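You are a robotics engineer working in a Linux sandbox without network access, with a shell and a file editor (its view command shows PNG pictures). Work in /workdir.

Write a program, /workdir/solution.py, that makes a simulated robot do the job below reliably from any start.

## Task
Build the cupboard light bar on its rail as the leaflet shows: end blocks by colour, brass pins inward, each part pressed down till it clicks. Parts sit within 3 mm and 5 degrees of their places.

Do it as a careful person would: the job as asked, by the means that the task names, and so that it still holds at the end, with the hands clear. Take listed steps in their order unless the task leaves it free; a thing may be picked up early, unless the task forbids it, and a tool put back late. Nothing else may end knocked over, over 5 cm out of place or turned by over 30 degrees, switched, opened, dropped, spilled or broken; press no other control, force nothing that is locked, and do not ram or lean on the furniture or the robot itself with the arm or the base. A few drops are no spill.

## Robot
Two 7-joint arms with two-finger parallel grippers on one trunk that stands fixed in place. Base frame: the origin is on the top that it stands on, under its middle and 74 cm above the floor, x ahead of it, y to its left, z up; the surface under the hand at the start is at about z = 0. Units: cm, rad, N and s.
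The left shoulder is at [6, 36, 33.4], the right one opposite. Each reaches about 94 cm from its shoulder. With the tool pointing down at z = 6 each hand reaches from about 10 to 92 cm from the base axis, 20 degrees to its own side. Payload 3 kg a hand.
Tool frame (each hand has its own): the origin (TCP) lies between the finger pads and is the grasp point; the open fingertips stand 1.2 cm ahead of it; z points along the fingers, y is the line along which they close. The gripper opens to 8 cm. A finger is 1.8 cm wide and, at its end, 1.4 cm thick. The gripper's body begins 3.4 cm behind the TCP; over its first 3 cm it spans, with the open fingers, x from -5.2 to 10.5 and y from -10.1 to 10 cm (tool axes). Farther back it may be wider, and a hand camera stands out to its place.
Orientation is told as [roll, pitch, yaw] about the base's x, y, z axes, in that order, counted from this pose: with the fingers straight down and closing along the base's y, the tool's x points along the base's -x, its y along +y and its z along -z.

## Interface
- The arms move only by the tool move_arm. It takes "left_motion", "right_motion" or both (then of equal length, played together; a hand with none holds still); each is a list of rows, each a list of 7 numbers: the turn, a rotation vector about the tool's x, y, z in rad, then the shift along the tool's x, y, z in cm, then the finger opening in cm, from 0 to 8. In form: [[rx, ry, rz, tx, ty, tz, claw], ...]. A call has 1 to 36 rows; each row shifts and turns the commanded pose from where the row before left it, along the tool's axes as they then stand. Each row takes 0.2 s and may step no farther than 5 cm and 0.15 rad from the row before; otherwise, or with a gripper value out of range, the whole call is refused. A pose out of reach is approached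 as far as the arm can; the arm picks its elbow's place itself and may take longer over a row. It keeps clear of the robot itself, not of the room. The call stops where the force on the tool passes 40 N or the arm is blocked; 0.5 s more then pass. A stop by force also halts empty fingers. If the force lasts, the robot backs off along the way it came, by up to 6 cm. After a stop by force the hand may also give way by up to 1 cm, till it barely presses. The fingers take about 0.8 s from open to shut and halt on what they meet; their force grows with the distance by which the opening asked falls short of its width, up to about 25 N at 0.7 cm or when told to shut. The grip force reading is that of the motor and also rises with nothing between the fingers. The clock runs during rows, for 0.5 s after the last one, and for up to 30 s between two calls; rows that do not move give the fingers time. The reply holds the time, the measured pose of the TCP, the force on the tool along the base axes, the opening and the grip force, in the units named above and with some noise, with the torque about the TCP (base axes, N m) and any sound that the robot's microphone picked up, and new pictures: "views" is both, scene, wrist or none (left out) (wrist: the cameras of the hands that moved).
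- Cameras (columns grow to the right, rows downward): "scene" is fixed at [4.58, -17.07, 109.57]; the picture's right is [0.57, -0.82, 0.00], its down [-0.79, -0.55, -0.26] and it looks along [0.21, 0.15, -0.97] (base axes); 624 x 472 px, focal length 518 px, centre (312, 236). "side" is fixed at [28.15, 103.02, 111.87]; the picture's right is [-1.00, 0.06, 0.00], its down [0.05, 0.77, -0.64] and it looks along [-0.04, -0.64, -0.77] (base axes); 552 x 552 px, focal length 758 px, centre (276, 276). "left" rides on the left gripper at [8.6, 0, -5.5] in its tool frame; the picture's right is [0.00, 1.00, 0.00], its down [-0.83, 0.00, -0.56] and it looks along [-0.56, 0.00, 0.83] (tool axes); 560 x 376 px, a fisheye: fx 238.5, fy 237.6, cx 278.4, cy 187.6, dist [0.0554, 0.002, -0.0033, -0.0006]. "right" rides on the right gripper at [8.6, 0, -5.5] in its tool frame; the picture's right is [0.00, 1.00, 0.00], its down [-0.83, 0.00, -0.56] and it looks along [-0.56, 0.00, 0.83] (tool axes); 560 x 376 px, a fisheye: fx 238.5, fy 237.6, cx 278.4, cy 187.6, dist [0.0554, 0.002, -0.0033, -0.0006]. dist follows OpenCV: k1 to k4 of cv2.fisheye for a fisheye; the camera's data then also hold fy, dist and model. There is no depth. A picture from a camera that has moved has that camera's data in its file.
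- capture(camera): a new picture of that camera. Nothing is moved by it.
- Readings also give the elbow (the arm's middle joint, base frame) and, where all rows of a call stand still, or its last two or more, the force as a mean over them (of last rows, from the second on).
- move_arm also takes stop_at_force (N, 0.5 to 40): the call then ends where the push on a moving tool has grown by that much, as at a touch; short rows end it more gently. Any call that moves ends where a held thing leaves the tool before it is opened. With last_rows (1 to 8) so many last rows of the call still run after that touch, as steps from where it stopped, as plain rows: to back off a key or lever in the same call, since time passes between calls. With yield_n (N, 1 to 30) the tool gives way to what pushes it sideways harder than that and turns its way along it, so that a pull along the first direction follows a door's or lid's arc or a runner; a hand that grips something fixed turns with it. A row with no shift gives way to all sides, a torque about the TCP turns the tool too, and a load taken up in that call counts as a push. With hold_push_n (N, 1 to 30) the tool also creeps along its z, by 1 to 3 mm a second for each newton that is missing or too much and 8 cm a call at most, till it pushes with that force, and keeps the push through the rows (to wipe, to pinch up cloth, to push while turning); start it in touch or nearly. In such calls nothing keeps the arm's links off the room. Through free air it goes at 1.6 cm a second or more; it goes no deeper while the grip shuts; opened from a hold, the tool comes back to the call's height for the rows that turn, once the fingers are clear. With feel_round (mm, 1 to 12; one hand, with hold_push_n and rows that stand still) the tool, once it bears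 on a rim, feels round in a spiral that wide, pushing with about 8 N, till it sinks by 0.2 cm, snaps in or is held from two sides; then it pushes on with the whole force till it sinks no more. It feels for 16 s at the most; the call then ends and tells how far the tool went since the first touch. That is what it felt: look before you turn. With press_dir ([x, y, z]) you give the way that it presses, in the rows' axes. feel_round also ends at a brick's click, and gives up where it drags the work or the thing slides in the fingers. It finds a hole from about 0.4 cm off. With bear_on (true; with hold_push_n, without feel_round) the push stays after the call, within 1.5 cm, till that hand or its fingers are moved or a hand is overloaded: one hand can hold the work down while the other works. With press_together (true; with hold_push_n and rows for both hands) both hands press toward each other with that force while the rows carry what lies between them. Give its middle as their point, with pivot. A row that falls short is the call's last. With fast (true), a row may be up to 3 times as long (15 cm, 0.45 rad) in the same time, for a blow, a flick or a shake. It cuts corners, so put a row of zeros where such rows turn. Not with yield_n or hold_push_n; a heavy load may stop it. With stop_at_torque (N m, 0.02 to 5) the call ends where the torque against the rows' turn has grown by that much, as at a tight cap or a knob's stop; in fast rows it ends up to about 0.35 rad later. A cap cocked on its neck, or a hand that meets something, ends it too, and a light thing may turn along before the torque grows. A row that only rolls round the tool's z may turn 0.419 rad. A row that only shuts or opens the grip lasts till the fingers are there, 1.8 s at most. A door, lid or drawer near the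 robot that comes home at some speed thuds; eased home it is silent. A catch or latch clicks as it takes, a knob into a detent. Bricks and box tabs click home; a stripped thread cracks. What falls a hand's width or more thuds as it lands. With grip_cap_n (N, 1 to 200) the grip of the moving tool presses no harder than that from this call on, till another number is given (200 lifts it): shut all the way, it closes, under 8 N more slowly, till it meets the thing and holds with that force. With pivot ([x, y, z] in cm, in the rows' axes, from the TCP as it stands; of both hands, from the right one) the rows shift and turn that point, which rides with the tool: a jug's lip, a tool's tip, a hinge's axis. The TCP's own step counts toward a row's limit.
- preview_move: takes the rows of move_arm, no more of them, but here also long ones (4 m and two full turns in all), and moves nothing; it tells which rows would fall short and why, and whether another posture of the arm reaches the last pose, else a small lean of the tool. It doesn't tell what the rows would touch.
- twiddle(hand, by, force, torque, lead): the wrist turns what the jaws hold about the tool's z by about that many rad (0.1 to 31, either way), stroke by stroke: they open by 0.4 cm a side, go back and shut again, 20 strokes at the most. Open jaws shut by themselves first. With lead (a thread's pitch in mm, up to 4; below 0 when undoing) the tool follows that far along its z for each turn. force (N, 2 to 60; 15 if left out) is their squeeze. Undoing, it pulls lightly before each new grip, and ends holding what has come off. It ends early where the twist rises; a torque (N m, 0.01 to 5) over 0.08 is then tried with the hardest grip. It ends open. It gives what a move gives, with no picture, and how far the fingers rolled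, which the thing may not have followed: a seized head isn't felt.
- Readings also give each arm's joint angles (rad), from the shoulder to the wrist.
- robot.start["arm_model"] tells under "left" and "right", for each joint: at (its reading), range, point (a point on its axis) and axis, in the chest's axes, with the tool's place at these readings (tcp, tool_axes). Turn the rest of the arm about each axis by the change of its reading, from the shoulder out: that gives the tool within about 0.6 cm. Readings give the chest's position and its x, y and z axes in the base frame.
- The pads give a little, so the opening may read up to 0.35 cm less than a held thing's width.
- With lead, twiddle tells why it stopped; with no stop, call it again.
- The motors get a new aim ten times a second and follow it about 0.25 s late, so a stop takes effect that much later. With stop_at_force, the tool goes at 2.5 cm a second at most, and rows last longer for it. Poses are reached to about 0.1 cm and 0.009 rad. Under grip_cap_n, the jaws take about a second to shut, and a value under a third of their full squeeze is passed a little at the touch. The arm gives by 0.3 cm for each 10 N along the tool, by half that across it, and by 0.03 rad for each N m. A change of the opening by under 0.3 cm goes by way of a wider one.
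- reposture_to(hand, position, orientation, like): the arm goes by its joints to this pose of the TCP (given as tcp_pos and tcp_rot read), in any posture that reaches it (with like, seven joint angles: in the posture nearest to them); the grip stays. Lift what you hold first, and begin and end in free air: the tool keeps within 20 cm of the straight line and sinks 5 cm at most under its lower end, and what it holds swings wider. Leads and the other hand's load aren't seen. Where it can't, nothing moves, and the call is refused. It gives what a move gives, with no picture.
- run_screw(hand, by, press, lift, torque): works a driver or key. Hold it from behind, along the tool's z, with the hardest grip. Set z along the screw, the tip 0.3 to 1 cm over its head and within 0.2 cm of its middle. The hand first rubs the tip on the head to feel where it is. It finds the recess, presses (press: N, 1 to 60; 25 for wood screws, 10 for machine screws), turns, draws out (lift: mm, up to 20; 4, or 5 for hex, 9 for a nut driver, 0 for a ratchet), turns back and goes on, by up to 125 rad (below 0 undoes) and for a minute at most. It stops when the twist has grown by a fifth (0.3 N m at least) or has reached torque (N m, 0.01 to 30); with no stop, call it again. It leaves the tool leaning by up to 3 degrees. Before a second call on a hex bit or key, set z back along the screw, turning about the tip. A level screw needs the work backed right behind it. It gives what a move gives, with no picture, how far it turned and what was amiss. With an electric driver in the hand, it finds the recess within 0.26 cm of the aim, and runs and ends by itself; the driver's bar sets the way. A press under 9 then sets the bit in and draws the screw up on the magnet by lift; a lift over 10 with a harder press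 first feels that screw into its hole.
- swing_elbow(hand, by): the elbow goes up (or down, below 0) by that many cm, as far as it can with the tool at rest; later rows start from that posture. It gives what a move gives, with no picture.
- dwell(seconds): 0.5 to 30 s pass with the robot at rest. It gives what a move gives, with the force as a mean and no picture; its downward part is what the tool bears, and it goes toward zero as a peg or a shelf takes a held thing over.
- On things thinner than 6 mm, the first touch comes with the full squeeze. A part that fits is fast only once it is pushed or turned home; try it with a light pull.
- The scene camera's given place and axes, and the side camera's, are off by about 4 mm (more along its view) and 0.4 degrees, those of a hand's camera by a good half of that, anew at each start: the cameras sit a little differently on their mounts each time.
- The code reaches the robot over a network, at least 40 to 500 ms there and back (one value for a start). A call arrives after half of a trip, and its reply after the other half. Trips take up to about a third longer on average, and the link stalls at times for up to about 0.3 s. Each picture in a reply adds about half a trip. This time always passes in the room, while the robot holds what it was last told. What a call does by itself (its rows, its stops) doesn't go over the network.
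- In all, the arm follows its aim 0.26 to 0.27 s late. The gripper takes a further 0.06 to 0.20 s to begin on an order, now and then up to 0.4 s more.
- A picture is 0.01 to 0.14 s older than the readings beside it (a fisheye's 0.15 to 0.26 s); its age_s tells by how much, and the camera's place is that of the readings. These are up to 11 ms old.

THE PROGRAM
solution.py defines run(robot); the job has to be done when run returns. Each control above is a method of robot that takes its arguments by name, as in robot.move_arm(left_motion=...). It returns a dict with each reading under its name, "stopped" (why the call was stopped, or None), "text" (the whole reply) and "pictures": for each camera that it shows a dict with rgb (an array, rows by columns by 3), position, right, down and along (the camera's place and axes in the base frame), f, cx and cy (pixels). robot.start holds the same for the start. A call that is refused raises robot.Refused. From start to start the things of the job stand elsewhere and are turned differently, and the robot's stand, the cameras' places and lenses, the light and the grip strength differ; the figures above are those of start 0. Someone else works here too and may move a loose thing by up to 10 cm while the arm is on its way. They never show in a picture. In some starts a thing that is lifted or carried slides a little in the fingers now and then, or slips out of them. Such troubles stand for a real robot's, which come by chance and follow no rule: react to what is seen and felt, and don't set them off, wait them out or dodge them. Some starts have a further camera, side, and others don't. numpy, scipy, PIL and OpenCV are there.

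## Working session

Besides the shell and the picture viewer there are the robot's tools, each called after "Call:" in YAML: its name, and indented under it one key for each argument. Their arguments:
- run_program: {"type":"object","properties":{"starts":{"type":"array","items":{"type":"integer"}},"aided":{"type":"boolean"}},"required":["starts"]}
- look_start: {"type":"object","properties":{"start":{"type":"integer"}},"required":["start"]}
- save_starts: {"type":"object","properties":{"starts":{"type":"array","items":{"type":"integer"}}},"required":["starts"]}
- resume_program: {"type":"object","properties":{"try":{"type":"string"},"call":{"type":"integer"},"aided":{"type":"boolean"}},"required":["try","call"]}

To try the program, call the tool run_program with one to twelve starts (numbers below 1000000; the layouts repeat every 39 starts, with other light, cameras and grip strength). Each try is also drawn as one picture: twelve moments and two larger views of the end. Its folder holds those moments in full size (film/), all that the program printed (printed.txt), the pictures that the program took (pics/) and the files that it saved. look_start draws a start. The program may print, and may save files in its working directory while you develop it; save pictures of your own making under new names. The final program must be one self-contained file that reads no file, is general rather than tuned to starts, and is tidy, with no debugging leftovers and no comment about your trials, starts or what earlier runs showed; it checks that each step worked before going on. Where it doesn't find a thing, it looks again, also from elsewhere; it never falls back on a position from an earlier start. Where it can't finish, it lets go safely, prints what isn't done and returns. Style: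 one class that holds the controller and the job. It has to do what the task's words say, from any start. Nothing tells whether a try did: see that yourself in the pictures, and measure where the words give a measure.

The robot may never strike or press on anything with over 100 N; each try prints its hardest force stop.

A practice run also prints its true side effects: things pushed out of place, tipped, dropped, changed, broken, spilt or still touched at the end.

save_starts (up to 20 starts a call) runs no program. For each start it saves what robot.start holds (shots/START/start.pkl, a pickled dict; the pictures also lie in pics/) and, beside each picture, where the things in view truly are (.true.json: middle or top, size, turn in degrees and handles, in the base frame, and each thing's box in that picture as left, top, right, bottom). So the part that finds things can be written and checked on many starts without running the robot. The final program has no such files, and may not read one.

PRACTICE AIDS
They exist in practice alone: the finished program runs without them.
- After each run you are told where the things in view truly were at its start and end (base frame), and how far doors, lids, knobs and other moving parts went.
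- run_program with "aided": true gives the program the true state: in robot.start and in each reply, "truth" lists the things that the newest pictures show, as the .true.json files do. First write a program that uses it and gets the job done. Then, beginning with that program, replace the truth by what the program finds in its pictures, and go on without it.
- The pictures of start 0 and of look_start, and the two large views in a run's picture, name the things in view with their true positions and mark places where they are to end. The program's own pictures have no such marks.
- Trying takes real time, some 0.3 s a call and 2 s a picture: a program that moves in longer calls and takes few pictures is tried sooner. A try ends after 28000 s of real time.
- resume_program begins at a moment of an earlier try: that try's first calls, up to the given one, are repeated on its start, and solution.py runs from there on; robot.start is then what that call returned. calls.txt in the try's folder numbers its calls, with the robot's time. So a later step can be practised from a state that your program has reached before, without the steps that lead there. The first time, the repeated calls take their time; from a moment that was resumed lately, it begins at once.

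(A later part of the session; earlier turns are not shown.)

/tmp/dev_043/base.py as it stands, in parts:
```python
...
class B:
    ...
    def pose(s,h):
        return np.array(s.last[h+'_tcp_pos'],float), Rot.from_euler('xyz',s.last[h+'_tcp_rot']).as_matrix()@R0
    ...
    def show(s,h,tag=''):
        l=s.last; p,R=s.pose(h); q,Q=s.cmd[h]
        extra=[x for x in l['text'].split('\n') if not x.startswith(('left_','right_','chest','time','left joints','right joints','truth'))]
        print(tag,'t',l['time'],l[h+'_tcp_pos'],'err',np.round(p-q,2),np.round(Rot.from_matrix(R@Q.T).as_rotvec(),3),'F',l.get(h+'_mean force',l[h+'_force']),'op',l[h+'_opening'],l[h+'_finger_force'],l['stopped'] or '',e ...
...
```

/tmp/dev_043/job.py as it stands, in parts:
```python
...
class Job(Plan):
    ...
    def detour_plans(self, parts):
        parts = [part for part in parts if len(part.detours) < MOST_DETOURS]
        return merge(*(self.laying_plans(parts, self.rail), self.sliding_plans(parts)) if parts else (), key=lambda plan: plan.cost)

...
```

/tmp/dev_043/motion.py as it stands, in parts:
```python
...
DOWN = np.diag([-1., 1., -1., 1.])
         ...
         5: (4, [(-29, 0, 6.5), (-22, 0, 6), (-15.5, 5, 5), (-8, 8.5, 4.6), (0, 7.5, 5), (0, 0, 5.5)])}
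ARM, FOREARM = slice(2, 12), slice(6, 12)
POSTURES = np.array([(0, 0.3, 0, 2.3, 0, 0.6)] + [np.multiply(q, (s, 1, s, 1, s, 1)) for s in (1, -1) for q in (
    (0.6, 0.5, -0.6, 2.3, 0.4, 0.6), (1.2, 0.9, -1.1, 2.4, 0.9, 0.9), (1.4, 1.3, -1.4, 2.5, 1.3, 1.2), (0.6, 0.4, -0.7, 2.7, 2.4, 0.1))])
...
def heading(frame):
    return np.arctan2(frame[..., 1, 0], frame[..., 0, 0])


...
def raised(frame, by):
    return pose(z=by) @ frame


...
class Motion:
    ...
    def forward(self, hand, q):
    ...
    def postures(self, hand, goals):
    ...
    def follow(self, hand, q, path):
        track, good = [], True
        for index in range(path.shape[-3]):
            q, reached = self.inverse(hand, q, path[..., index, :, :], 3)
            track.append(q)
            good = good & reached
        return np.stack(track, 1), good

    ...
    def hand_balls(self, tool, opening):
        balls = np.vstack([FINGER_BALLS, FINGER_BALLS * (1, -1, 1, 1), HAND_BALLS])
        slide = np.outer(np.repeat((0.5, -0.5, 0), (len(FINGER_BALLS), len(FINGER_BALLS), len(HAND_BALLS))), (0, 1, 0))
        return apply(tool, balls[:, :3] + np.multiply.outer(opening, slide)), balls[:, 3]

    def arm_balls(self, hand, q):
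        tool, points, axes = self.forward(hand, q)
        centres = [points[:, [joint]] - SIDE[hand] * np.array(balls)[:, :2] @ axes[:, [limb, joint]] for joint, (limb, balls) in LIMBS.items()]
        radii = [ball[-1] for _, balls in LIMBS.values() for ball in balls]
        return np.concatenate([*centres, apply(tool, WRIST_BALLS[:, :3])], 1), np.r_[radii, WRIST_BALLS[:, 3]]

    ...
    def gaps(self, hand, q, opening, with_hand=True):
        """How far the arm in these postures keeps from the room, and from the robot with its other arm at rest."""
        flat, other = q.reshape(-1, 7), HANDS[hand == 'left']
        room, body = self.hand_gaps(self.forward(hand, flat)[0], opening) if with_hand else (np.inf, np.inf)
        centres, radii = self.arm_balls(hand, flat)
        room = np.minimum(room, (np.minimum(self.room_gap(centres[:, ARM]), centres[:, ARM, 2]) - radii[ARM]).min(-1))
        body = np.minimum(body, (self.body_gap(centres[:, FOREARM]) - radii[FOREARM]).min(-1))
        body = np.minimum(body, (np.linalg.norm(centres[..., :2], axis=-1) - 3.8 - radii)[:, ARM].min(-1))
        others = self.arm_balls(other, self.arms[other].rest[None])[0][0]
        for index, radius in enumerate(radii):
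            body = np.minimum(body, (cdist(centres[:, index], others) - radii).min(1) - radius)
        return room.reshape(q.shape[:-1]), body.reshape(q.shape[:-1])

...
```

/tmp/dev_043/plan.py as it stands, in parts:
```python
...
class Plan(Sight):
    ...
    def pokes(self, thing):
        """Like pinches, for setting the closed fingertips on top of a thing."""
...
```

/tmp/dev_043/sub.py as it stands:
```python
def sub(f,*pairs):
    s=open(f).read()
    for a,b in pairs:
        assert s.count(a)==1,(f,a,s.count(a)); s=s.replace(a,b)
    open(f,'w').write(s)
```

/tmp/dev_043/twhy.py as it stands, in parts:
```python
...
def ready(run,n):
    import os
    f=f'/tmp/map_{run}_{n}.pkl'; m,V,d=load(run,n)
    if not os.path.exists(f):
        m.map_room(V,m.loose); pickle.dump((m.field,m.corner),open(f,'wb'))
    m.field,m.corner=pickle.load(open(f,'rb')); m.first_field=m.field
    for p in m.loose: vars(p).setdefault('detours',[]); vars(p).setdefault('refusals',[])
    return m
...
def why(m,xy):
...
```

```bash
cd /workdir/dev; cat build.py dbg.py clear.py flip.py show.sh twhy.py
```

```text
"""Merges the mixins into one class; with 'final', strips the debug hooks."""
import re,sys
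final='final' in sys.argv
heads,inits,bodies=[],[],[]
for name in ('motion','sight','plan','job'):
    s=open(f'/workdir/dev/{name}.py').read().split('#--\n')[-1]
    head,body=re.split(r'^class .*:\n',s,flags=re.M)
    m=re.match(r'    def __init__\(self, robot\):\n((?:        .*\n)+)\n',body)
    inits.append(m.group(1).replace('        super().__init__(robot)\n','')); bodies.append(body[m.end():].rstrip()+'\n'); heads.append(head)
consts,funcs=[],[]
for h in heads:
    i=h.find('\ndef '); consts.append((h if i<0 else h[:i]).strip()); funcs+=[h[i:].strip()] if i>=0 else []
titles=['Arms','Sight','Planning','The job']
out='\n\n'.join(consts)+'\n\n\n'+'\n\n\n'.join(funcs)+'\n\n\nclass LightBar:\n    """Builds the cupboard light bar on its rail."""\n\n    def __init__(self, robot):\n'+''.join(inits)+''.join(f'\n    # {t}\n\n{b}' for t,b in zip(titles,bodies))
out=out.replace('def debug(*args):\n    pass\n\n\n','')
if final: out=re.sub(r'^ *debug\(.*\n','',out,flags=re.M).replace('Refused as error:','Refused:')
else: out+=open('/workdir/dev/dbg.py').read()
out+='\n\ndef run(robot):\n    LightBar(robot).run()\n'
if not final:
    for extra in [a for a in sys.argv[1:] if a.endswith('.py')]: out+=open(extra).read()
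open('/workdir/solution.py','w').write(out); compile(out,'s','exec'); print(len(out.split('\n')),'lines')


import pickle as _pk, time as _time
np.set_printoptions(suppress=True, precision=2, linewidth=200)
_N = [0]
def _rv(T): return np.degrees(Rotation.from_matrix(T[:3, :3]).as_rotvec())
def _keep(m, name, views, **more):
    _N[0] += 1
    out = [dict(cam=v.camera, frame=v.frame, read=v.read, pic=dict(v.pic, rgb=cv2.imencode('.png', v.pic['rgb'])[1])) for v in views]
    state = {k: getattr(m, k) for k in ('rail', 'loose', 'lost', 'seated', 'mounts', 'wall', 'table_hues')}
    _pk.dump(dict(start={k: v for k, v in m.robot.start.items() if k != 'pictures'}, views=out, state=state, **more), open(f'{_N[0]:03d}_{name}.pkl', 'wb'))
    return _N[0]
_view_of = LightBar.view_of
def _vo(self, camera, picture):
    v = _view_of(self, camera, picture); v.pic = picture
    v.read = {k: x for k, x in self.reply.items() if k not in ('pictures', 'text')}
    return v
LightBar.view_of = _vo
def _log(*a):
    with open('log.txt', 'a') as f: print(*a, file=f)
def debug(m, what, *a):
    t = m.reply['time']
    if isinstance(what, dict):
        if what.get('stopped') and 'as much as was asked' not in what['stopped'] or 'out of reach' in what['text'] or what.get('heard') not in (None, 'snap'):
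            _log(f'  {t:.0f} REPLY', [l[:160] for l in what['text'].split('\n') if not l.startswith(('left_', 'right_', 'chest', 'time', 'head', 'truth', 'left joints', 'right joints'))])
        elif what.get('heard'): _log(f'  {t:.0f} heard', what['heard'])
    elif what == 'survey':
        _log(f'{t:.0f} survey #{_keep(m, "survey", a[0])} views {len(a[0])} loose {len(m.loose)} lost {len(m.lost)} seated {len(m.seated)} wall {m.wall} rail', m.rail.pose[:2, 3], '%.1f' % np.degrees(heading(m.rail.pose)), 'sup %.2f' % m.rail.support, 'goal', m.rail_goal is not None, 'cpu %.0f' % _time.process_time())
    elif what == 'plan':
        p = a[0]; g = np.linalg.inv(p.thing.pose) @ p.pick @ DOWN
        _log(f'{t:.0f}', ('MOUNT', 'LAY', 'SLIDE')[p.purpose], p.thing.kind, p.thing.pose[:2, 3].round(1), '->', (p.drop @ p.held)[:3, 3].round(1), '' if lies_flat(p.thing) else 'up %s -> %s' % (p.thing.pose[2, :3], (p.drop @ p.held)[2, :3]), p.hand, 'cost %.1f' % p.cost, 'grip', g[:3, 3].round(1), lean_of(p.pick)[:2].round(2), lean_of(p.drop)[:2].round(2), 'q', p.posture.round(1))
    elif what == 'preview':
        if 'fall short' in a[0]: _log(f'  {t:.0f} PREVIEW', a[0][:420].replace('\n', ' / '))
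    elif what == 'way':
        if not a[2]: _log(f'  {t:.0f} NO WAY', a[0], m.joints(a[0]).tolist(), a[1].round(3).tolist())
    elif what == 'swung':
        h, q0, q1 = a
        if m.reply['stopped'] or abs(m.joints(h) - q1).max() > 0.7: _log(f'  {t:.0f} SWUNG', h, q0, '->', q1, 'got', m.joints(h), 'gaps', [g.min().round(1) for g in m.gaps(h, np.linspace(q0, q1, 60), m.opening[h])], 'here', m.gaps(h, m.joints(h)[None], m.opening[h]))
    elif what == 'sits':
        v, p = a; D = np.linalg.inv(m.rail.pose @ p.place) @ p.pose
        _log(f'  {t:.0f} sits #{_keep(m, "sits", [v], thing=p)}', p.kind, p.place[0, 3], 'sup %.2f ev %d' % (p.support, p.evidence), D[:3, 3], 'rail %.2f' % m.rail.support)
    elif what == 'pre':
        v, w, before = a; D = np.linalg.inv(before) @ w.pose
        _log(f'  pre #{_keep(m, "pre", [v], thing=w, before=before)} sup %.2f' % w.support, D[:2, 3], '%.1f' % _rv(D)[2])
    elif what == 'measure':
        p, v, fits, part = a; L = max(fits[1:], key=lambda f: f[0]); D = np.linalg.inv(m.rail.pose) @ fits[0][2]
        _log(f'  meas #{_keep(m, "meas", [v], thing=part, held=p.held, mount=m.mounts[p.hand], rail0=m.rail.pose, fits=fits)} rail %.2f' % fits[0][1], D[:2, 3], '%.2f' % _rv(D)[2], '| firm %.2f' % fits[0][0], fits[0][3][:2, 3], '| loose %.2f' % L[0], L[3][[0, 2], 3], '%.1f' % _rv(L[3])[1], 'LOOSE' * int(L[0] > fits[0][0]), 'op', m.reply[p.hand + '_opening'])
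    elif what in ('lower', 'before', 'press'):
        p, seat, x = a; T = m.tool(p.hand); e = (T - seat)[:3, 3] @ m.rail.pose[:3, :3]
        if what != 'lower' or not x: _log(f'  {what}', x, e, 'CLICK' * m.clicked, m.reply[p.hand + '_force'])
    elif what == 'tumbled':
        v, best, spot = a
        _log(f'  {t:.0f} tumbled #{_keep(m, "tumb", v, thing=best, spot=spot)}', best.kind, 'views', len(v), 'spot', spot, 'middle', middle(best), 'up', best.pose[2, :3], 'yaw %.0f' % np.degrees(heading(best.pose)), 'sup %.2f ev %d' % (best.support, best.evidence))
    elif what == 'round':
        _log(f'  {t:.0f} looked round #{_keep(m, "round", m.views + m.extra_views)}', np.array(a), len(m.extra_views))
    elif what == 'seated':
        _log(f'  {t:.0f} SEATED', a[0].thing.kind, len(m.seated), '' if m.clicks == len(m.seated) else f'CLICKS {m.clicks}')
    elif what == 'setback':
        if not isinstance(a[0], RuntimeError): _log(__import__('traceback').format_exc())
        _log(f'  {t:.0f} SETBACK', a[0], m.busy, m.busy and (m.tool(m.busy)[:3, 3], m.reply[m.busy + '_opening']))
    else:
        _log(f'  {t:.0f}', str(what)[:300])

def run(robot):
    m = LightBar(robot); done = []; bad = 0
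    for _ in range(14):
        try:
            if m.stale: m.let_go(); m.survey()
            if m.rail_goal is not None or any(not lies_flat(p) for p in m.loose): m.next_step(); continue
            near = lambda p: min(np.hypot(p.pose[0, 3] - 6, abs(p.pose[1, 3]) - 36), 99)
            hard = [p for p in m.loose if not any(p is d for d in done) and (p.detours or near(p) < 19.5)]
            if not hard: print('CLEAR'); return
            part = min(hard, key=near); plans = m.part_plans([part]); best = next(plans, None)
            if best and best.purpose == MOUNTING:
                debug(m, 'plan', best); done.append(part); continue
            m.carry_out(chain([best] if best else [], plans))
        except (RuntimeError, robot.Refused) as e:
            debug(m, 'setback', e); m.stale = True; bad += 1
            if bad >= 2: break
    print('NOT CLEAR')

def run(robot):
    m = LightBar(robot); m.survey()
    near = lambda p: np.hypot(p.pose[0, 3] - 6, abs(p.pose[1, 3]) - 36)
    easy = lambda p: min(near(p), 28) + min(m.room_gap(p.pose[None, :3, 3] + (0, 0, 9))[0], 12)
    chosen = [max((p for p in m.loose if k in p.kind), key=easy) for k in ('link', 'block', 'lamp')]
    over = lambda p: p.pose @ pose(z=SIZE[p.kind][2], roll=np.pi)
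    for rnd in range(3):
        for part in chosen:
            if not any(part is p for p in m.loose) or part.pose[2, 2] < -0.7: continue
            try:
                if part.kind == 'lamp' and lies_flat(part):
                    plan = m.approach(m.laying_plans([part], m.rail)); m.take(plan); m.carry(plan, plan.route); h = plan.hand
                    for s in (1, -1):
                        P = plan.drop @ pose(roll=1.15 * s); c, r = m.hand_balls(P, 5); P = raised(P, 1.5 - (c[:, 2] - r).min())
                        if m.stance_cost(P[None], 5, [])[0] < 5 and m.can_follow(h, [raised(plan.drop, 12), raised(P, 3), P]): break
                    m.move(h, [raised(plan.drop, 12), raised(P, 3), P]); part.pose = m.tool(h) @ plan.held; m.set_fingers(h, 6); m.carried = None
                    m.move(h, [raised(P, 6), raised(plan.drop, 14)]); m.lose(part); part.pose[2, 3] = 1
                    continue
                part.pose = over(part)
                plan = m.approach(m.laying_plans([part], m.rail))
                if plan: m.lay(plan)
                part.pose = over(part)
            except RuntimeError as e:
                debug(m, 'setback', e); m.let_go()
        if m.stale: m.survey()
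    debug(m, 'NOW BACK ' + str([(p.kind, p.pose[2, :3]) for p in chosen]))
    m.rail_goal = None
    for _ in range(10):
        try:
            if m.stale: m.let_go(); m.survey(); m.rail_goal = None
            if all(lies_flat(p) for p in m.loose) and not m.lost: print('ALL FLAT', len(m.loose)); return
            m.next_step()
        except RuntimeError as e:
            debug(m, 'setback', e); m.stale = True
    print('NOT FLAT')
#!/bin/bash
# brief log of a run: show.sh 032 [start]
for d in /workdir/runs/$1_start${2:-*}; do echo "== $(basename $d): $(tail -1 $d/printed.txt | cut -c1-150)"; grep -v "^  pre \|^  meas \|heard snap\|^  before\|press 12 .*CLICK\|SEATED [a-z ]* [0-9]* $\|MOUNT .*cost [0-9]\.[0-9] " $d/log.txt | cut -c1-${W:-170}; done
from replay import *
from tplan import show
def ready(run,n):
    import os
    f=f'/tmp/map_{run}_{n}.pkl'; m,V,d=load(run,n)
    if not os.path.exists(f):
        m.map_room(V,m.loose); pickle.dump((m.field,m.corner),open(f,'wb'))
    m.field,m.corner=pickle.load(open(f,'rb')); m.first_field=m.field
    for p in m.loose: vars(p).setdefault('detours',[]); vars(p).setdefault('refusals',[])
    return m
def hmap(m,x0,x1,y0,y1,s=1.):
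    H=(m.field<=0).sum(2)*CELL; ys=np.arange(y0,y1,s); print('   ',''.join('%3d'%y for y in ys))
    for x in np.arange(x0,x1,s):
        print('%3d'%x,''.join('%3d'%v if v else '  .' for v in H[int(x/CELL),((ys-m.corner[1])/CELL).astype(int)]))
def why(m,xy):
    p=min(m.loose,key=lambda p:np.linalg.norm(p.pose[:2,3]-xy))
    print(p.kind,p.pose[:2,3],np.degrees(heading(p.pose)).round(),'wall',m.wall)
    for name,(tools,op,w,price) in (('pinch',m.pinches(p,True)),('poke',m.pokes(p))):
        room,body=m.hand_gaps(tools,op); st=m.stance_cost(tools,op,m.things(p)); ok=np.isfinite(st)
        print('  ',name,len(tools),'room ok',(room>.3).sum(),'body ok',(body>.1).sum(),'best body %.1f'%body.max(),'both',((room>.3)&(body>.1)).sum(),'best min %.1f'%np.minimum(room,body).max(),'stance ok',ok.sum(),end=' ')
        if ok.any():
            for h in HANDS:
                q,good=m.postures(h,tools[ok]); r,b=m.gaps(h,q,4,with_hand=False); c=m.reach_cost(h,tools[ok])
                print('|',h,'ik',good.sum(),'room',(good&(r>.2)).sum(),'body',(good&(b>-.3)).sum(),'best %.1f'%(c+st[ok]+price[ok]).min(),end=' ')
        print()
    t=time.time()
    for x in islice(m.detour_plans([p]),3): show(x,t)
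    return p
if __name__=='__main__':
    m=ready(sys.argv[1],int(sys.argv[2])); xy=np.array(sys.argv[3:5],float); why(m,xy)
    if len(sys.argv)>5: hmap(m,max(0,xy[0]-14),xy[0]+26,xy[1]-16,xy[1]+26,1.5)
```

```bash
cd /workdir/dev; W=220 ./show.sh 043 30 | head -70; cat replay.py tplan.py | head -60
```

```text
== 043_start30: The light bar is built.
60 survey #1 views 14 loose 15 lost 0 seated 0 wall 75.0 rail [28.52 15.49] -90.0 sup 0.68 goal False cpu 5
  224 looked round #11 [38.33 52.16] 6
224 SLIDE lamp [38.3 52.2] -> [34.3 44.2 -0. ]  left cost 19.0 grip [-0.   0.1  2.9] [0.7 0. ] [0.7 0. ] q [-0.3  0.2  0.1  2.7 -1.1  0.8 -0.4]
  261 slid [-4.02 -7.84  0.  ] of [-4.03 -8.04  0.  ]
320 survey #13 views 14 loose 12 lost 0 seated 3 wall 75.0 rail [28.54 15.58] -89.9 sup 0.78 goal False cpu 17
  press 12 [-0.07  0.02  0.46]  [-0.4, 0.7, 0.1]
  373 REPLY ['the left tool went since the first touch: [-0.05, 0.0, -0.08]', 'heard: snap', 'stopped in row 3 (left hand): it sank and bears again, or is held from two sides; the commanded pose is now the measured one']
  press feel [-0.08 -0.09  0.02] CLICK [0.3, -0.5, 1.2]
  press 12 [0.04 0.01 0.46]  [-1.1, 0.7, 1.6]
  461 REPLY ['the left tool went since the first touch: [-0.07, 0.02, -0.42]', 'heard: snap', 'stopped in row 3 (left hand): it sank and bears again, or is held from two sides; the commanded pose is now the measured one'
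  press feel [-0.   -0.04  0.01] CLICK [-0.3, 1.5, 1.9]
  press 12 [0.02 0.04 0.56]  [-0.4, -0.1, 0.1]
  503 REPLY ['the left tool went since the first touch: [-0.08, 0.05, -0.54]', 'heard: snap', 'stopped in row 3 (left hand): it sank and bears again, or is held from two sides; the commanded pose is now the measured one'
  press feel [-0.02 -0.05 -0.01] CLICK [-0.8, 1.2, 1.6]
  press 12 [0.07 0.01 0.89]  [-0.3, -0.7, 0.7]
  548 REPLY ['the left tool went since the first touch: [-0.19, 0.35, -0.68]', 'heard: snap', 'stopped in row 3 (left hand): it sank and bears again, or is held from two sides; the commanded pose is now the measured one'
  press feel [-0.27 -0.18  0.18] CLICK [-0.9, 1.4, 1.4]
  575 REPLY ['stopped in row 9 (left hand): the held thing left the tool; the commanded pose is now the measured one']
  575 SETBACK the link is not in the hand left (array([46.63, 35.65,  5.86]), 0.0)
  671 tumbled #30 link views 4 spot [50.83 40.02  0.7 ] middle [50.76 40.02  0.7 ] up [-0.  0.  1.] yaw 87 sup 0.99 ev 156
671 survey #31 views 14 loose 7 lost 0 seated 8 wall 74.5 rail [28.35 15.72] -90.1 sup 0.75 goal False cpu 34
  759 looked round #35 [ 46.88 -16.11] 12
759 LAY link [ 46.9 -16.1] -> [36.  23.7  0. ]  right cost 9.4 grip [ 0.  -0.   1.8] [0. 0.] [0. 0.] q [-0.1  0.3  0.5  2.5 -0.4  0.4 -1. ]
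  856 it found no way there; nothing moved
  873 it found no way there; nothing moved
  882 looked round #40 [15.71 41.14] 17
882 SLIDE link [15.7 41.1] -> [16.7 40.1  0. ]  left cost 90.5 grip [-0.4 -0.6  3.3] [-0.68 -0.45] [-0.68 -0.45] q [-2.1  1.   1.5  3.  -1.1  1.6 -1.9]
  895 it found no way there; nothing moved
  895 PREVIEW left hand would fall short: row 7 (row 7: the arm would meet the robot's body; short by 1.9 cm and 0.105 rad; another posture of the arm reaches the last pose)
  895 plan fails
  895 SETBACK there is no way to the next part left (array([22.84, 39.09, 26.42]), 0.0)
953 survey #41 views 14 loose 5 lost 0 seated 10 wall 74.5 rail [28.4  15.87] -90.1 sup 0.77 goal False cpu 59
953 SLIDE link [15.8 41.2] -> [16.8 40.2  0. ]  left cost 94.5 grip [-0.3 -0.3  3.3] [-0.68 -0.45] [-0.68 -0.45] q [-2.2  1.   1.4  3.  -1.1  1.6 -1.9]
  973 PREVIEW left hand would fall short: row 1 (row 1: the arm would meet the robot's body; short by 5.6 cm and 0.0 rad; another posture of the arm reaches the last pose)
  973 plan fails
  973 SETBACK there is no way to the next part left (array([16.17, 41.39, 45.  ]), 0.0)
1034 survey #42 views 14 loose 5 lost 0 seated 10 wall 74.5 rail [28.39 15.85] -90.1 sup 0.76 goal False cpu 68
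1034 SLIDE link [15.7 41.2] -> [17.7 40.2  0. ]  right cost 85.4 grip [-0.4 -0.4  3.3] [-0.68 -0.45] [-0.68 -0.45] q [ 0.9  1.4  0.8  0.9  0.   1.2 -2.4]
  1049 REPLY ["right hand out of reach, approached as far as the arm can: row 4 (row 4: the arm would meet the robot's body; short by 1.6 cm and 0.0 rad)"]
  1049 plan fails
1049 SLIDE link [15.7 41.2] -> [16.7 40.2  0. ]  left cost 100.3 grip [-0.4 -0.4  3.3] [-0.68 -0.45] [-0.68 -0.45] q [-2.1  1.   1.5  3.  -1.1  1.6 -1.9]
  1065 it found no way there; nothing moved
  1065 PREVIEW left hand would fall short: row 6 (row 6: the arm would meet the robot's body; short by 0.6 cm and 0.035 rad; another posture of the arm reaches the last pose)
  1065 plan fails
  1065 SETBACK there is no way to the next part left (array([22.8 , 38.96, 26.45]), 0.0)
1122 survey #43 views 14 loose 5 lost 0 seated 10 wall 74.5 rail [28.4  15.86] -90.1 sup 0.76 goal False cpu 77
1122 SLIDE link [15.7 41.2] -> [16.7 40.2  0. ]  left cost 111.4 grip [-0.3 -0.6  3.3] [-0.68 -0.45] [-0.68 -0.45] q [-2.2  1.   1.4  3.  -1.1  1.6 -1.9]
  1142 PREVIEW left hand would fall short: row 1 (row 1: the arm would meet the robot's body; short by 29.2 cm and 0.0 rad; another posture of the arm reaches the last pose)
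  1142 plan fails
  1142 SETBACK there is no way to the next part left (array([16.16, 41.6 , 45.  ]), 0.01)
1204 survey #44 views 14 loose 5 lost 0 seated 10 wall 74.5 rail [28.4  15.86] -90.1 sup 0.77 goal False cpu 86
1204 SLIDE link [15.7 41.2] -> [16.7 40.2  0. ]  left cost 112.0 grip [-0.3 -0.3  3.3] [-0.68 -0.45] [-0.68 -0.45] q [-2.2  1.   1.4  3.  -1.1  1.6 -1.9]
  1224 PREVIEW left hand would fall short: row 1 (row 1: the arm would meet the robot's body; short by 5.8 cm and 0.0 rad; another posture of the arm reaches the last pose)
  1224 plan fails
  1224 SETBACK there is no way to the next part left (array([16.14, 41.31, 44.99]), 0.01)
1284 survey #45 views 14 loose 5 lost 0 seated 10 wall 75.0 rail [28.4  15.88] -90.1 sup 0.76 goal False cpu 95
1284 SLIDE link [15.7 41.2] -> [16.7 40.2  0. ]  left cost 118.1 grip [-0.3 -0.3  3.3] [-0.68 -0.45] [-0.68 -0.45] q [-2.2  1.   1.4  3.  -1.1  1.6 -1.9]
  1303 PREVIEW left hand would fall short: row 1 (row 1: the arm would meet the robot's body; short by 5.8 cm and 0.0 rad; another posture of the arm reaches the last pose)
  1303 plan fails
  1303 SETBACK there is no way to the next part left (array([16.14, 41.32, 44.98]), 0.01)
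1363 survey #46 views 14 loose 5 lost 0 seated 10 wall 75.0 rail [28.4  15.87] -90.0 sup 0.76 goal False cpu 103
1363 SLIDE link [15.7 41.2] -> [17.7 40.2  0. ]  right cost 86.4 grip [-0.4 -0.6  3.3] [-0.68 -0.45] [-0.68 -0.45] q [ 0.9  1.4  0.8  0.9  0.   1.2 -2.4]
  1395 slid [ 2.   -0.87 -0.01] of [ 2.02 -0.95  0.  ]
1457 survey #48 views 14 loose 5 lost 0 seated 10 wall 74.5 rail [28.39 15.88] -90.1 sup 0.76 goal False cpu 113
1457 LAY link [17.8 40.2] -> [40.  39.9  0. ]  left cost 33.4 grip [-0.8 -0.2  2.1] [ 0.7  -0.15] [ 0.7  -0.15] q [-2.   1.   1.4  3.  -1.2  1.6  0.4]
  1476 it found no way there; nothing moved
  1479 PREVIEW left hand would fall short: row 1 (row 1: the arm would meet the robot's body; short by 22.3 cm and 0.0 rad; no clear posture reaches the last pose from here; it does with the tool turned by [-0.175, 0.105
  1479 plan fails
1479 SLIDE link [17.8 40.2] -> [18.8 39.2  0. ]  right cost 50.2 grip [-0.2 -0.3  3.3] [-0.55 -0.45] [-0.55 -0.45] q [ 0.8  1.3  0.8  1.1 -0.1  1.  -2.4]
import sys,time,pickle,glob,copy; sys.path.insert(0,'/workdir/dev')
from job import *; import util
from tclose import draw
np.set_printoptions(suppress=True,precision=2,linewidth=170)
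def rv(T): return np.degrees(Rotation.from_matrix(T[:3,:3]).as_rotvec())
def load(run,n=None):
    f=run if n is None else glob.glob(f'/workdir/runs/{run}/{n:03d}_*.pkl')[0]
    d=pickle.load(open(f,'rb')); m=Job(SimpleNamespace(start=d['start'])); vars(m).update(d['state']); V=[]
    for v in d['views']:
        m.reply=v['read']; V.append(m.view_of(v['cam'],dict(v['pic'],rgb=cv2.imdecode(v['pic']['rgb'],1))))
    m.aim={h:m.tool(h) for h in HANDS}
    return m,V,d
if __name__=='__main__':
    ims=[]
    for a in sys.argv[2:]:
        m,V,d=load(sys.argv[1],int(a)); t=d['thing']
        S=4; im=draw(m,V[0],[m.rail,t] if t is not m.rail else [t],S); c=(m.project(V[0],t.pose[None,:3,3])[0]*S).astype(int)
        ims.append(np.pad(im,((400,400),(400,400),(0,0)))[c[1]+400-260:c[1]+400+260,c[0]+400-230:c[0]+400+230])
    util.sheet(ims,4,'a.png')
"""Plans whole jobs on saved surveys, without the robot."""
import os,pickle,sys,time,glob
from replay import *
def prepared(n):
    fs=sorted(glob.glob(f'/workdir/runs/*_start{n}/001_survey.pkl'))
    fs=[f for f in fs if int(f.split('/')[3][:3])<15]
    f=f'/tmp/prep{n}.pkl'
    if fs:
        d=pickle.load(open(fs[-1],'rb')); m=Job(SimpleNamespace(start=d['start']))
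        if not os.path.exists(f) or os.path.getmtime(f)<os.path.getmtime(fs[-1]):
            m,V,d=load(fs[-1]); m.map_room(V,m.loose)
            pickle.dump({k:getattr(m,k) for k in('rail','loose','wall','field','corner')},open(f,'wb'))
    else:
        d=util.survey(n); m=Job(SimpleNamespace(start=d['start']))
    vars(m).update(pickle.load(open(f,'rb'))); m.reply=d['views'][0]['read']; m.aim={h:m.tool(h) for h in HANDS}
    for p in m.loose: vars(p).update(refusals=[],detours=[],doubts=0)
    return m
def show(p,t0):
    g=np.linalg.inv(p.thing.pose)@p.pick@DOWN
    print('  ',('MOUNT','LAY','SLIDE')[p.purpose],p.thing.kind,p.thing.pose[:2,3].round(0),'->',(p.drop@p.held)[:2,3].round(0),'' if lies_flat(p.thing) else 'up %s -> %s'%(p.thing.pose[2,:3],(p.drop@p.held)[2,:3]),p.hand,'cost %.1f'%p.cost,'grip',g[:3,3].round(1),lean_of(p.pick)[:2].round(2),lean_of(p.drop)[:2].round(2),'q',p.posture.round(1),'%.1fs'%(time.time()-t0))
def go(m,p,Q):
    h=p.hand; m.opening[h]=p.opening
    if m.busy not in(None,h) and not m.way(m.busy,Q[m.busy],m.arms[m.busy].rest): print('   NO WAY to park',m.busy,Q[m.busy])
    for o in HANDS:
        if o!=h: Q[o]=m.arms[o].rest
    w=m.way(h,Q[h],p.posture)
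    if not w: print('   NO WAY',h,Q[h],p.posture); return False
    Q[h]=m.follow(h,p.posture[None],np.array([p.pick,*p.route,p.drop,raised(p.drop,3),raised(p.drop,5.5)]))[0][0,-1]; m.busy=h
    return True
if __name__=='__main__':
  for n in map(int,sys.argv[1:]):
    m=prepared(n); print(n,len(m.loose),'rail cost',m.rail_cost(m.rail.pose[None])); Q={h:m.arms[h].rest for h in HANDS}; T0=time.time()
    m.rail_goal=m.better_rail_pose()
    def carry_out(plans):
        p=next((p for p in islice(plans,8) if go(m,p,Q)),None); require(p,'no way')
        if p.purpose!=MOUNTING or p.cost>10: show(p,t0)
        if p.purpose==MOUNTING: m.count_seated(p.thing,m.nearest_place(p.thing.kind,p.drop@p.held))
        else: getattr(p.thing,'detours',[]).append(p.thing.pose); p.thing.pose=flattened(p.drop@p.held)
    m.carry_out=carry_out; m.look_round=lambda s:False
    for _ in range(30):
        if not m.missing(): break
```

```bash
cd /workdir/dev; cat > town.py <<'EOF'
from twhy import *
m=ready('043_start30',43)
p=min(m.loose,key=lambda p:np.linalg.norm(p.pose[:2,3]-(15.7,41.2)))
def own(h,q):
    c,r=m.arm_balls(h,q); tool=m.forward(h,q)[0]; hc,hr=m.hand_balls(tool,0)
    a=(np.linalg.norm(c[:,12:,None]-c[:,None,:4],axis=-1)-r[12:,None]-r[:4])
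    b=(np.linalg.norm(hc[:,:,None]-c[:,None,:4],axis=-1)-hr[:,None]-r[:4])
    return a.min(1),b.min(1)
t=time.time()
pl=list(m.detour_plans([p]))
print(len(pl))
for x in pl[:30]: show(x,t)
for x in pl[:1]+[y for y in pl if y.hand=='right'][:1]:
    tool=m.forward(x.hand,x.posture[None])[0][0]
    tr,good=m.follow(x.hand,x.posture[None],raised(tool,np.linspace(0,37,20)))
    a,b=own(x.hand,tr[0]); g=m.gaps(x.hand,tr[0],0)
    for i in range(20): print('%.0f'%(tool[2,3]+37*i/19),tr[0,i],a[i],b[i],g[0][i].round(1),g[1][i].round(1))
EOF
python town.py
```

```text
2
   SLIDE link [16. 41.] -> [17. 40.]  left cost 99.2 grip [-0.3 -0.6  3.3] [-0.68 -0.45] [-0.68 -0.45] q [-2.2  0.6  1.6  3.  -0.8  1.3 -2.1] 2.4s
   SLIDE link [16. 41.] -> [17. 40.]  left cost 99.2 grip [-0.3 -0.6  3.3] [-0.68 -0.45] [-0.68 -0.45] q [-2.2  0.6  1.6  3.  -0.8  1.3 -2.1] 2.4s
9 [-2.17  0.6   1.58  3.02 -0.84  1.29 -2.06] [15.33  7.37 22.08 30.62] [16.84  7.83 22.97 31.25] 1.8 0.3
11 [-2.27  0.77  1.66  3.02 -0.88  1.47 -2.01] [14.12  5.62 20.12 28.49] [15.35  6.59 21.47 29.61] 1.9 0.3
13 [-2.34  0.87  1.75  3.02 -0.85  1.58 -1.99] [13.01  4.02 18.56 26.89] [13.94  5.53 20.06 28.12] 2.3 0.3
15 [-2.39  0.96  1.83  3.01 -0.81  1.68 -1.98] [12.    2.53 17.14 25.45] [12.64  4.3  18.49 26.38] 2.6 0.4
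17 [-2.43  1.01  1.91  3.01 -0.75  1.75 -1.99] [11.13  1.19 15.99 24.31] [11.47  3.16 17.13 25.03] 2.9 0.9
19 [-2.46  1.05  1.99  3.   -0.69  1.81 -1.99] [10.39 -0.01 14.92 23.25] [10.44  2.21 15.88 23.76] 3.3 1.6
20 [-2.47  1.09  2.06  2.98 -0.64  1.88 -1.98] [ 9.8  -1.03 13.98 22.28] [ 9.58  1.15 14.76 22.62] 3.3 2.6
22 [-2.48  1.13  2.12  2.96 -0.58  1.93 -1.98] [ 9.37 -1.83 13.18 21.43] [ 8.9   0.24 13.8  21.62] 3.3 3.4
24 [-2.48  1.16  2.18  2.93 -0.53  1.99 -1.97] [ 9.1  -2.34 12.53 20.7 ] [ 8.42 -0.36 13.03 20.76] 3.4 3.4
26 [-2.48  1.18  2.23  2.91 -0.48  2.04 -1.97] [ 8.62 -2.54 12.03 20.1 ] [ 8.14 -0.58 12.45 20.05] 4.2 3.4
28 [-2.48  1.19  2.28  2.87 -0.43  2.08 -1.96] [ 8.02 -2.41 11.7  19.61] [ 8.08 -0.68 12.06 19.49] 5.2 3.4
30 [-2.47  1.2   2.33  2.84 -0.38  2.13 -1.95] [ 7.61 -2.3  11.52 19.23] [ 8.22 -1.72 11.87 19.06] 5.7 3.4
32 [-2.47  1.21  2.37  2.8  -0.34  2.17 -1.95] [ 7.41 -2.8  11.5  18.96] [ 8.09 -2.45 11.87 18.76] 5.7 3.4
34 [-2.46  1.21  2.4   2.76 -0.3   2.21 -1.94] [ 7.4  -2.86 11.62 18.78] [ 7.95 -2.68 12.04 18.58] 5.7 3.4
36 [-2.45  1.2   2.44  2.71 -0.26  2.25 -1.93] [ 7.6  -2.48 11.86 18.68] [ 8.03 -2.36 12.37 18.5 ] 5.7 3.6
38 [-2.44  1.19  2.47  2.67 -0.23  2.28 -1.92] [ 7.99 -1.7  12.1  18.66] [ 8.32 -1.56 12.28 18.51] 6.6 4.1
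40 [-2.44  1.18  2.5   2.62 -0.19  2.32 -1.92] [ 8.56 -0.63 12.08 18.71] [ 8.81 -0.4  12.22 18.61] 8.5 4.9
42 [-2.43  1.16  2.52  2.57 -0.16  2.35 -1.91] [ 9.3   0.67 12.19 18.81] [ 9.49  0.91 12.3  18.78] 10.5 6.0
44 [-2.42  1.14  2.55  2.52 -0.13  2.39 -1.9 ] [10.19  2.12 12.43 18.97] [10.33  2.3  12.52 19.01] 12.4 7.2
46 [-2.42  1.12  2.57  2.47 -0.11  2.42 -1.9 ] [11.2   3.67 12.79 19.18] [11.31  3.82 12.86 19.3 ] 14.4 8.6
```

```bash
cd /workdir/dev; cat > ed.py <<'EOF'
from sub import sub
sub('motion.py',
("ARM, FOREARM = slice(2, 12), slice(6, 12)","SHOULDER, ARM, FOREARM, WRIST = slice(0, 2), slice(2, 12), slice(6, 12), slice(12, None)"),
("""        others = self.arm_balls(other, self.arms[other].rest[None])[0][0]
""","""        folded = np.linalg.norm(centres[:, WRIST, None] - centres[:, None, SHOULDER], axis=-1) - radii[WRIST, None] - radii[SHOULDER]
        body = np.minimum(body, folded.min((1, 2)))
        others = self.arm_balls(other, self.arms[other].rest[None])[0][0]
"""))
EOF
python ed.py; cat > town.py <<'EOF'
from twhy import *
for n in (41,42,43,44,46):
    m=ready('043_start30',n)
    p=why(m,np.array((15.7,41.2)))
    tools,op,w,price=m.pokes(p)
    h='right'; q,good=m.postures(h,tools); r,b=m.gaps(h,q,4,with_hand=False)
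    print('  yaws',np.degrees(heading(tools@DOWN)).round())
    i=np.argsort(-np.where(good,np.minimum(r,b),-99))[:4]
    for k in i: print('     ',k//len(POSTURES),q[k],r[k].round(1),b[k].round(1))
EOF
python town.py; python twhy.py 043_start30 43 15.7 41.2 m | tail -28
```

```text
link [15.75 41.17] 154.0 wall 74.5
   pinch 540 room ok 246 body ok 0 best body -1.0 both 0 best min -1.1 stance ok 0 
   poke 8 room ok 8 body ok 8 best body 0.4 both 8 best min 0.4 stance ok 8 | left ik 59 room 59 body 53 best 32.6 | right ik 27 room 27 body 25 best 40.5 
   SLIDE link [16. 41.] -> [17. 40.]  left cost 92.1 grip [-0.3 -0.3  3.3] [-0.68 -0.45] [-0.68 -0.45] q [-2.2  1.   1.4  3.  -1.1  1.6 -1.9] 2.6s
   SLIDE link [16. 41.] -> [17. 40.]  left cost 92.1 grip [-0.3 -0.3  3.3] [-0.68 -0.45] [-0.68 -0.45] q [-2.2  1.   1.4  3.  -1.1  1.6 -1.9] 2.6s
   SLIDE link [16. 41.] -> [17. 40.]  left cost 96.5 grip [-0.3 -0.6  3.3] [-0.68 -0.45] [-0.68 -0.45] q [-2.2  1.   1.4  3.  -1.1  1.6 -1.9] 2.6s
  yaws [-133. -133.  -20.  -14.  -14.   -1.   -8.   -8.]
      3 [ 0.81  1.71  1.23  0.73 -0.34  1.22  1.4 ] 9.8 8.7
      4 [ 0.84  1.71  1.22  0.68 -0.32  1.24  1.39] 9.9 8.5
      5 [ 0.79  1.71  1.24  0.79 -0.34  1.11  1.28] 9.4 8.2
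      2 [ 0.77  1.54  0.97  0.97 -0.01  1.    1.35] 10.1 7.9
link [15.73 41.16] 156.0 wall 74.5
   pinch 540 room ok 240 body ok 0 best body -1.1 both 0 best min -1.1 stance ok 0 
   poke 6 room ok 6 body ok 6 best body 0.3 both 6 best min 0.3 stance ok 6 | left ik 47 room 47 body 42 best 35.7 | right ik 27 room 27 body 25 best 41.4 
  yaws [-131.  -18.  -12.    1.  -12.    1.]
      3 [ 0.82  1.71  1.22  0.73 -0.32  1.17  1.24] 9.7 8.4
      5 [ 0.85  1.71  1.21  0.68 -0.29  1.19  1.23] 9.7 8.3
      1 [ 0.8   1.55  0.96  0.9  -0.01  1.06  1.34] 10.2 7.8
      2 [ 0.92  1.71  1.17  0.55 -0.25  1.32  1.34] 10.2 7.6
link [15.71 41.18] 155.0 wall 74.5
   pinch 540 room ok 246 body ok 0 best body -1.0 both 0 best min -1.1 stance ok 0 
   poke 6 room ok 6 body ok 6 best body 0.3 both 6 best min 0.3 stance ok 6 | left ik 47 room 42 body 42 best 35.5 | right ik 27 room 27 body 25 best 41.1 
   SLIDE link [16. 41.] -> [17. 40.]  left cost 99.2 grip [-0.3 -0.6  3.3] [-0.68 -0.45] [-0.68 -0.45] q [-2.2  0.6  1.6  3.  -0.8  1.3 -2.1] 2.3s
   SLIDE link [16. 41.] -> [17. 40.]  left cost 99.2 grip [-0.3 -0.6  3.3] [-0.68 -0.45] [-0.68 -0.45] q [-2.2  0.6  1.6  3.  -0.8  1.3 -2.1] 2.3s
  yaws [-132.  -19.  -13.  -13.   -0.    6.]
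      2 [ 0.83  1.71  1.22  0.69 -0.33  1.24  1.38] 9.9 8.5
      3 [ 0.87  1.71  1.2   0.63 -0.29  1.27  1.37] 10.0 8.3
      4 [ 0.8   1.71  1.23  0.76 -0.33  1.13  1.26] 9.5 8.2
      1 [ 0.78  1.54  0.97  0.95 -0.01  1.02  1.35] 10.1 7.9
link [15.73 41.18] 154.0 wall 74.5
   pinch 540 room ok 252 body ok 0 best body -1.0 both 0 best min -1.1 stance ok 0 
   poke 7 room ok 7 body ok 7 best body 0.3 both 7 best min 0.3 stance ok 7 | left ik 53 room 49 body 47 best 34.1 | right ik 27 room 27 body 24 best 40.4 
   SLIDE link [16. 41.] -> [17. 40.]  left cost 95.4 grip [-0.3 -0.3  3.3] [-0.68 -0.45] [-0.68 -0.45] q [-2.2  1.   1.4  3.  -1.1  1.6 -1.9] 2.4s
   SLIDE link [16. 41.] -> [17. 40.]  left cost 95.4 grip [-0.3 -0.3  3.3] [-0.68 -0.45] [-0.68 -0.45] q [-2.2  1.   1.4  3.  -1.1  1.6 -1.9] 2.4s
  yaws [-133.  -20.  -14.  -14.   -1.   -8.   -8.]
      3 [ 0.82  1.71  1.23  0.71 -0.33  1.22  1.4 ] 9.8 8.6
      2 [ 0.8   1.71  1.24  0.76 -0.35  1.2   1.41] 9.7 8.6
      4 [ 0.77  1.71  1.24  0.81 -0.35  1.09  1.28] 9.4 8.2
      1 [ 0.77  1.53  0.97  0.98 -0.01  0.99  1.36] 10.1 7.9
link [15.71 41.16] 154.0 wall 75.0
   pinch 540 room ok 267 body ok 0 best body -1.0 both 0 best min -1.2 stance ok 0 
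   poke 12 room ok 12 body ok 12 best body 0.4 both 12 best min 0.3 stance ok 12 | left ik 89 room 82 body 81 best 34.9 | right ik 34 room 34 body 29 best 35.7 
   SLIDE link [16. 41.] -> [18. 40.]  right cost 82.7 grip [-0.4 -0.6  3.3] [-0.68 -0.45] [-0.68 -0.45] q [ 0.9  1.4  0.8  0.9  0.   1.2 -2.4] 2.9s
   SLIDE link [16. 41.] -> [18. 40.]  right cost 82.7 grip [-0.4 -0.6  3.3] [-0.68 -0.45] [-0.68 -0.45] q [ 0.9  1.4  0.8  0.9  0.   1.2 -2.4] 2.9s
   SLIDE link [16. 41.] -> [17. 40.]  right cost 85.3 grip [-0.4 -0.6  3.3] [-0.68 -0.45] [-0.68 -0.45] q [ 0.9  1.4  0.8  0.9  0.   1.2 -2.4] 2.9s
  yaws [-144. -138. -132. -126.  -20.  -14.  -14.   -1.   -8.    5.   -8.    5.]
      5 [ 0.82  1.71  1.23  0.73 -0.34  1.22  1.4 ] 9.8 8.7
      6 [ 0.84  1.71  1.22  0.68 -0.31  1.24  1.38] 9.9 8.5
      7 [ 0.79  1.71  1.24  0.79 -0.34  1.11  1.27] 9.4 8.2
      4 [ 0.77  1.54  0.97  0.96 -0.01  1.    1.35] 10.1 7.9
     25 26 28 29 31 32 34 35 37 38 40 41 43 44 46 47 49 50 52 53 55 56 58 59 61 62 64 65
  1   .  .  .  .  .  .  .  .  .  .  .  .  .  .  .  .  .  .  .  .  .  .  .  .  .  .  .  .
  3   .  .  .  .  .  .  .  .  .  .  .  .  .  .  .  .  .  .  .  .  .  .  .  .  .  .  .  .
  4   .  .  .  .  .  .  .  .  .  .  .  .  .  .  .  .  .  .  1  1  1  0  .  2  2  0  .  .
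  6   .  .  .  .  .  .  .  .  .  .  .  .  .  .  .  .  .  0  2  2  2  1  3  3  2  1  .  2
  7   .  .  .  .  .  .  .  .  .  .  .  .  .  .  .  .  .  2  3  3  2  4  4  4  3  .  .  3
  9   .  .  .  .  .  .  .  .  .  .  .  .  .  .  .  .  .  4  4  3  5  5  6  5  4  .  .  3
 10   .  .  .  .  .  .  .  .  .  .  .  .  .  .  .  .  .  5  3  4  6  6  8  6  4  .  .  0
 12   .  .  .  .  .  .  .  .  .  .  .  .  .  .  .  .  .  3  3  7  7  9  9  7  .  .  .  .
 13   .  .  .  .  .  .  .  .  .  .  .  .  .  .  .  .  .  .  .  1  2  2  4  7  .  .  .  .
 15   .  .  .  .  .  .  .  .  .  .  .  .  .  .  .  .  .  .  .  .  .  .  .  .  .  .  .  .
 16   .  .  .  .  .  .  .  .  .  .  .  .  .  .  .  .  .  . 12 11  2  .  .  4  3  .  .  .
 18   .  .  .  .  .  .  .  .  .  .  .  .  .  .  .  .  .  . 13 12  9  .  .  6  3  .  .  .
 19   .  .  .  .  .  .  .  .  .  .  .  .  .  .  .  .  .  . 13 12 12  1  .  .  .  3  .  .
 21   .  .  .  .  .  .  .  .  .  .  .  .  .  .  .  .  .  .  .  .  .  .  .  .  .  .  .  .
 22   .  .  .  .  .  .  .  .  .  .  .  .  .  .  .  .  .  .  .  .  .  .  .  .  .  .  .  .
 24   .  .  .  .  .  .  .  .  .  .  .  .  .  .  .  .  .  . 10 14 23 15 10  8  9  9  3  .
 25   .  .  .  .  .  .  .  .  .  .  .  .  .  .  .  .  .  . 12 23 23 16 11 10 15 14  4  .
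 27   .  .  .  .  .  .  .  .  .  .  .  .  .  .  .  .  .  . 13 24 23 16 12 11 15 14  7  1
 28   .  .  .  .  .  .  .  .  .  .  .  .  .  .  .  .  .  . 14 14 15 14 11 12 11  9  4  1
 30   .  .  .  .  .  .  .  .  .  .  .  .  .  .  .  .  .  .  .  4  6  6  5  5  4  0  .  .
 31   .  .  .  .  .  .  .  .  .  .  .  .  .  .  .  .  .  .  .  .  .  .  .  .  .  .  .  .
 33   .  .  .  .  .  .  .  .  .  .  .  .  .  .  .  .  .  .  .  .  .  .  .  .  .  .  .  .
 34   .  .  .  .  .  .  .  .  .  .  .  .  .  .  .  .  .  .  .  .  .  .  .  .  .  .  .  .
 36   .  .  .  .  .  .  .  .  .  .  .  .  .  .  .  .  .  .  .  .  .  .  1  1  1  2  2  1
 37   .  .  .  .  .  .  .  .  .  .  .  .  .  .  .  .  .  .  .  .  .  .  4  4  4  4  4  4
 39   .  .  .  .  .  .  .  .  .  .  .  .  .  .  .  .  .  .  .  .  .  .  7  7  7  7  7  7
 40   .  .  .  .  .  .  .  .  .  .  .  .  .  .  .  .  .  .  .  .  .  .  9 10 10 10 10  9
```

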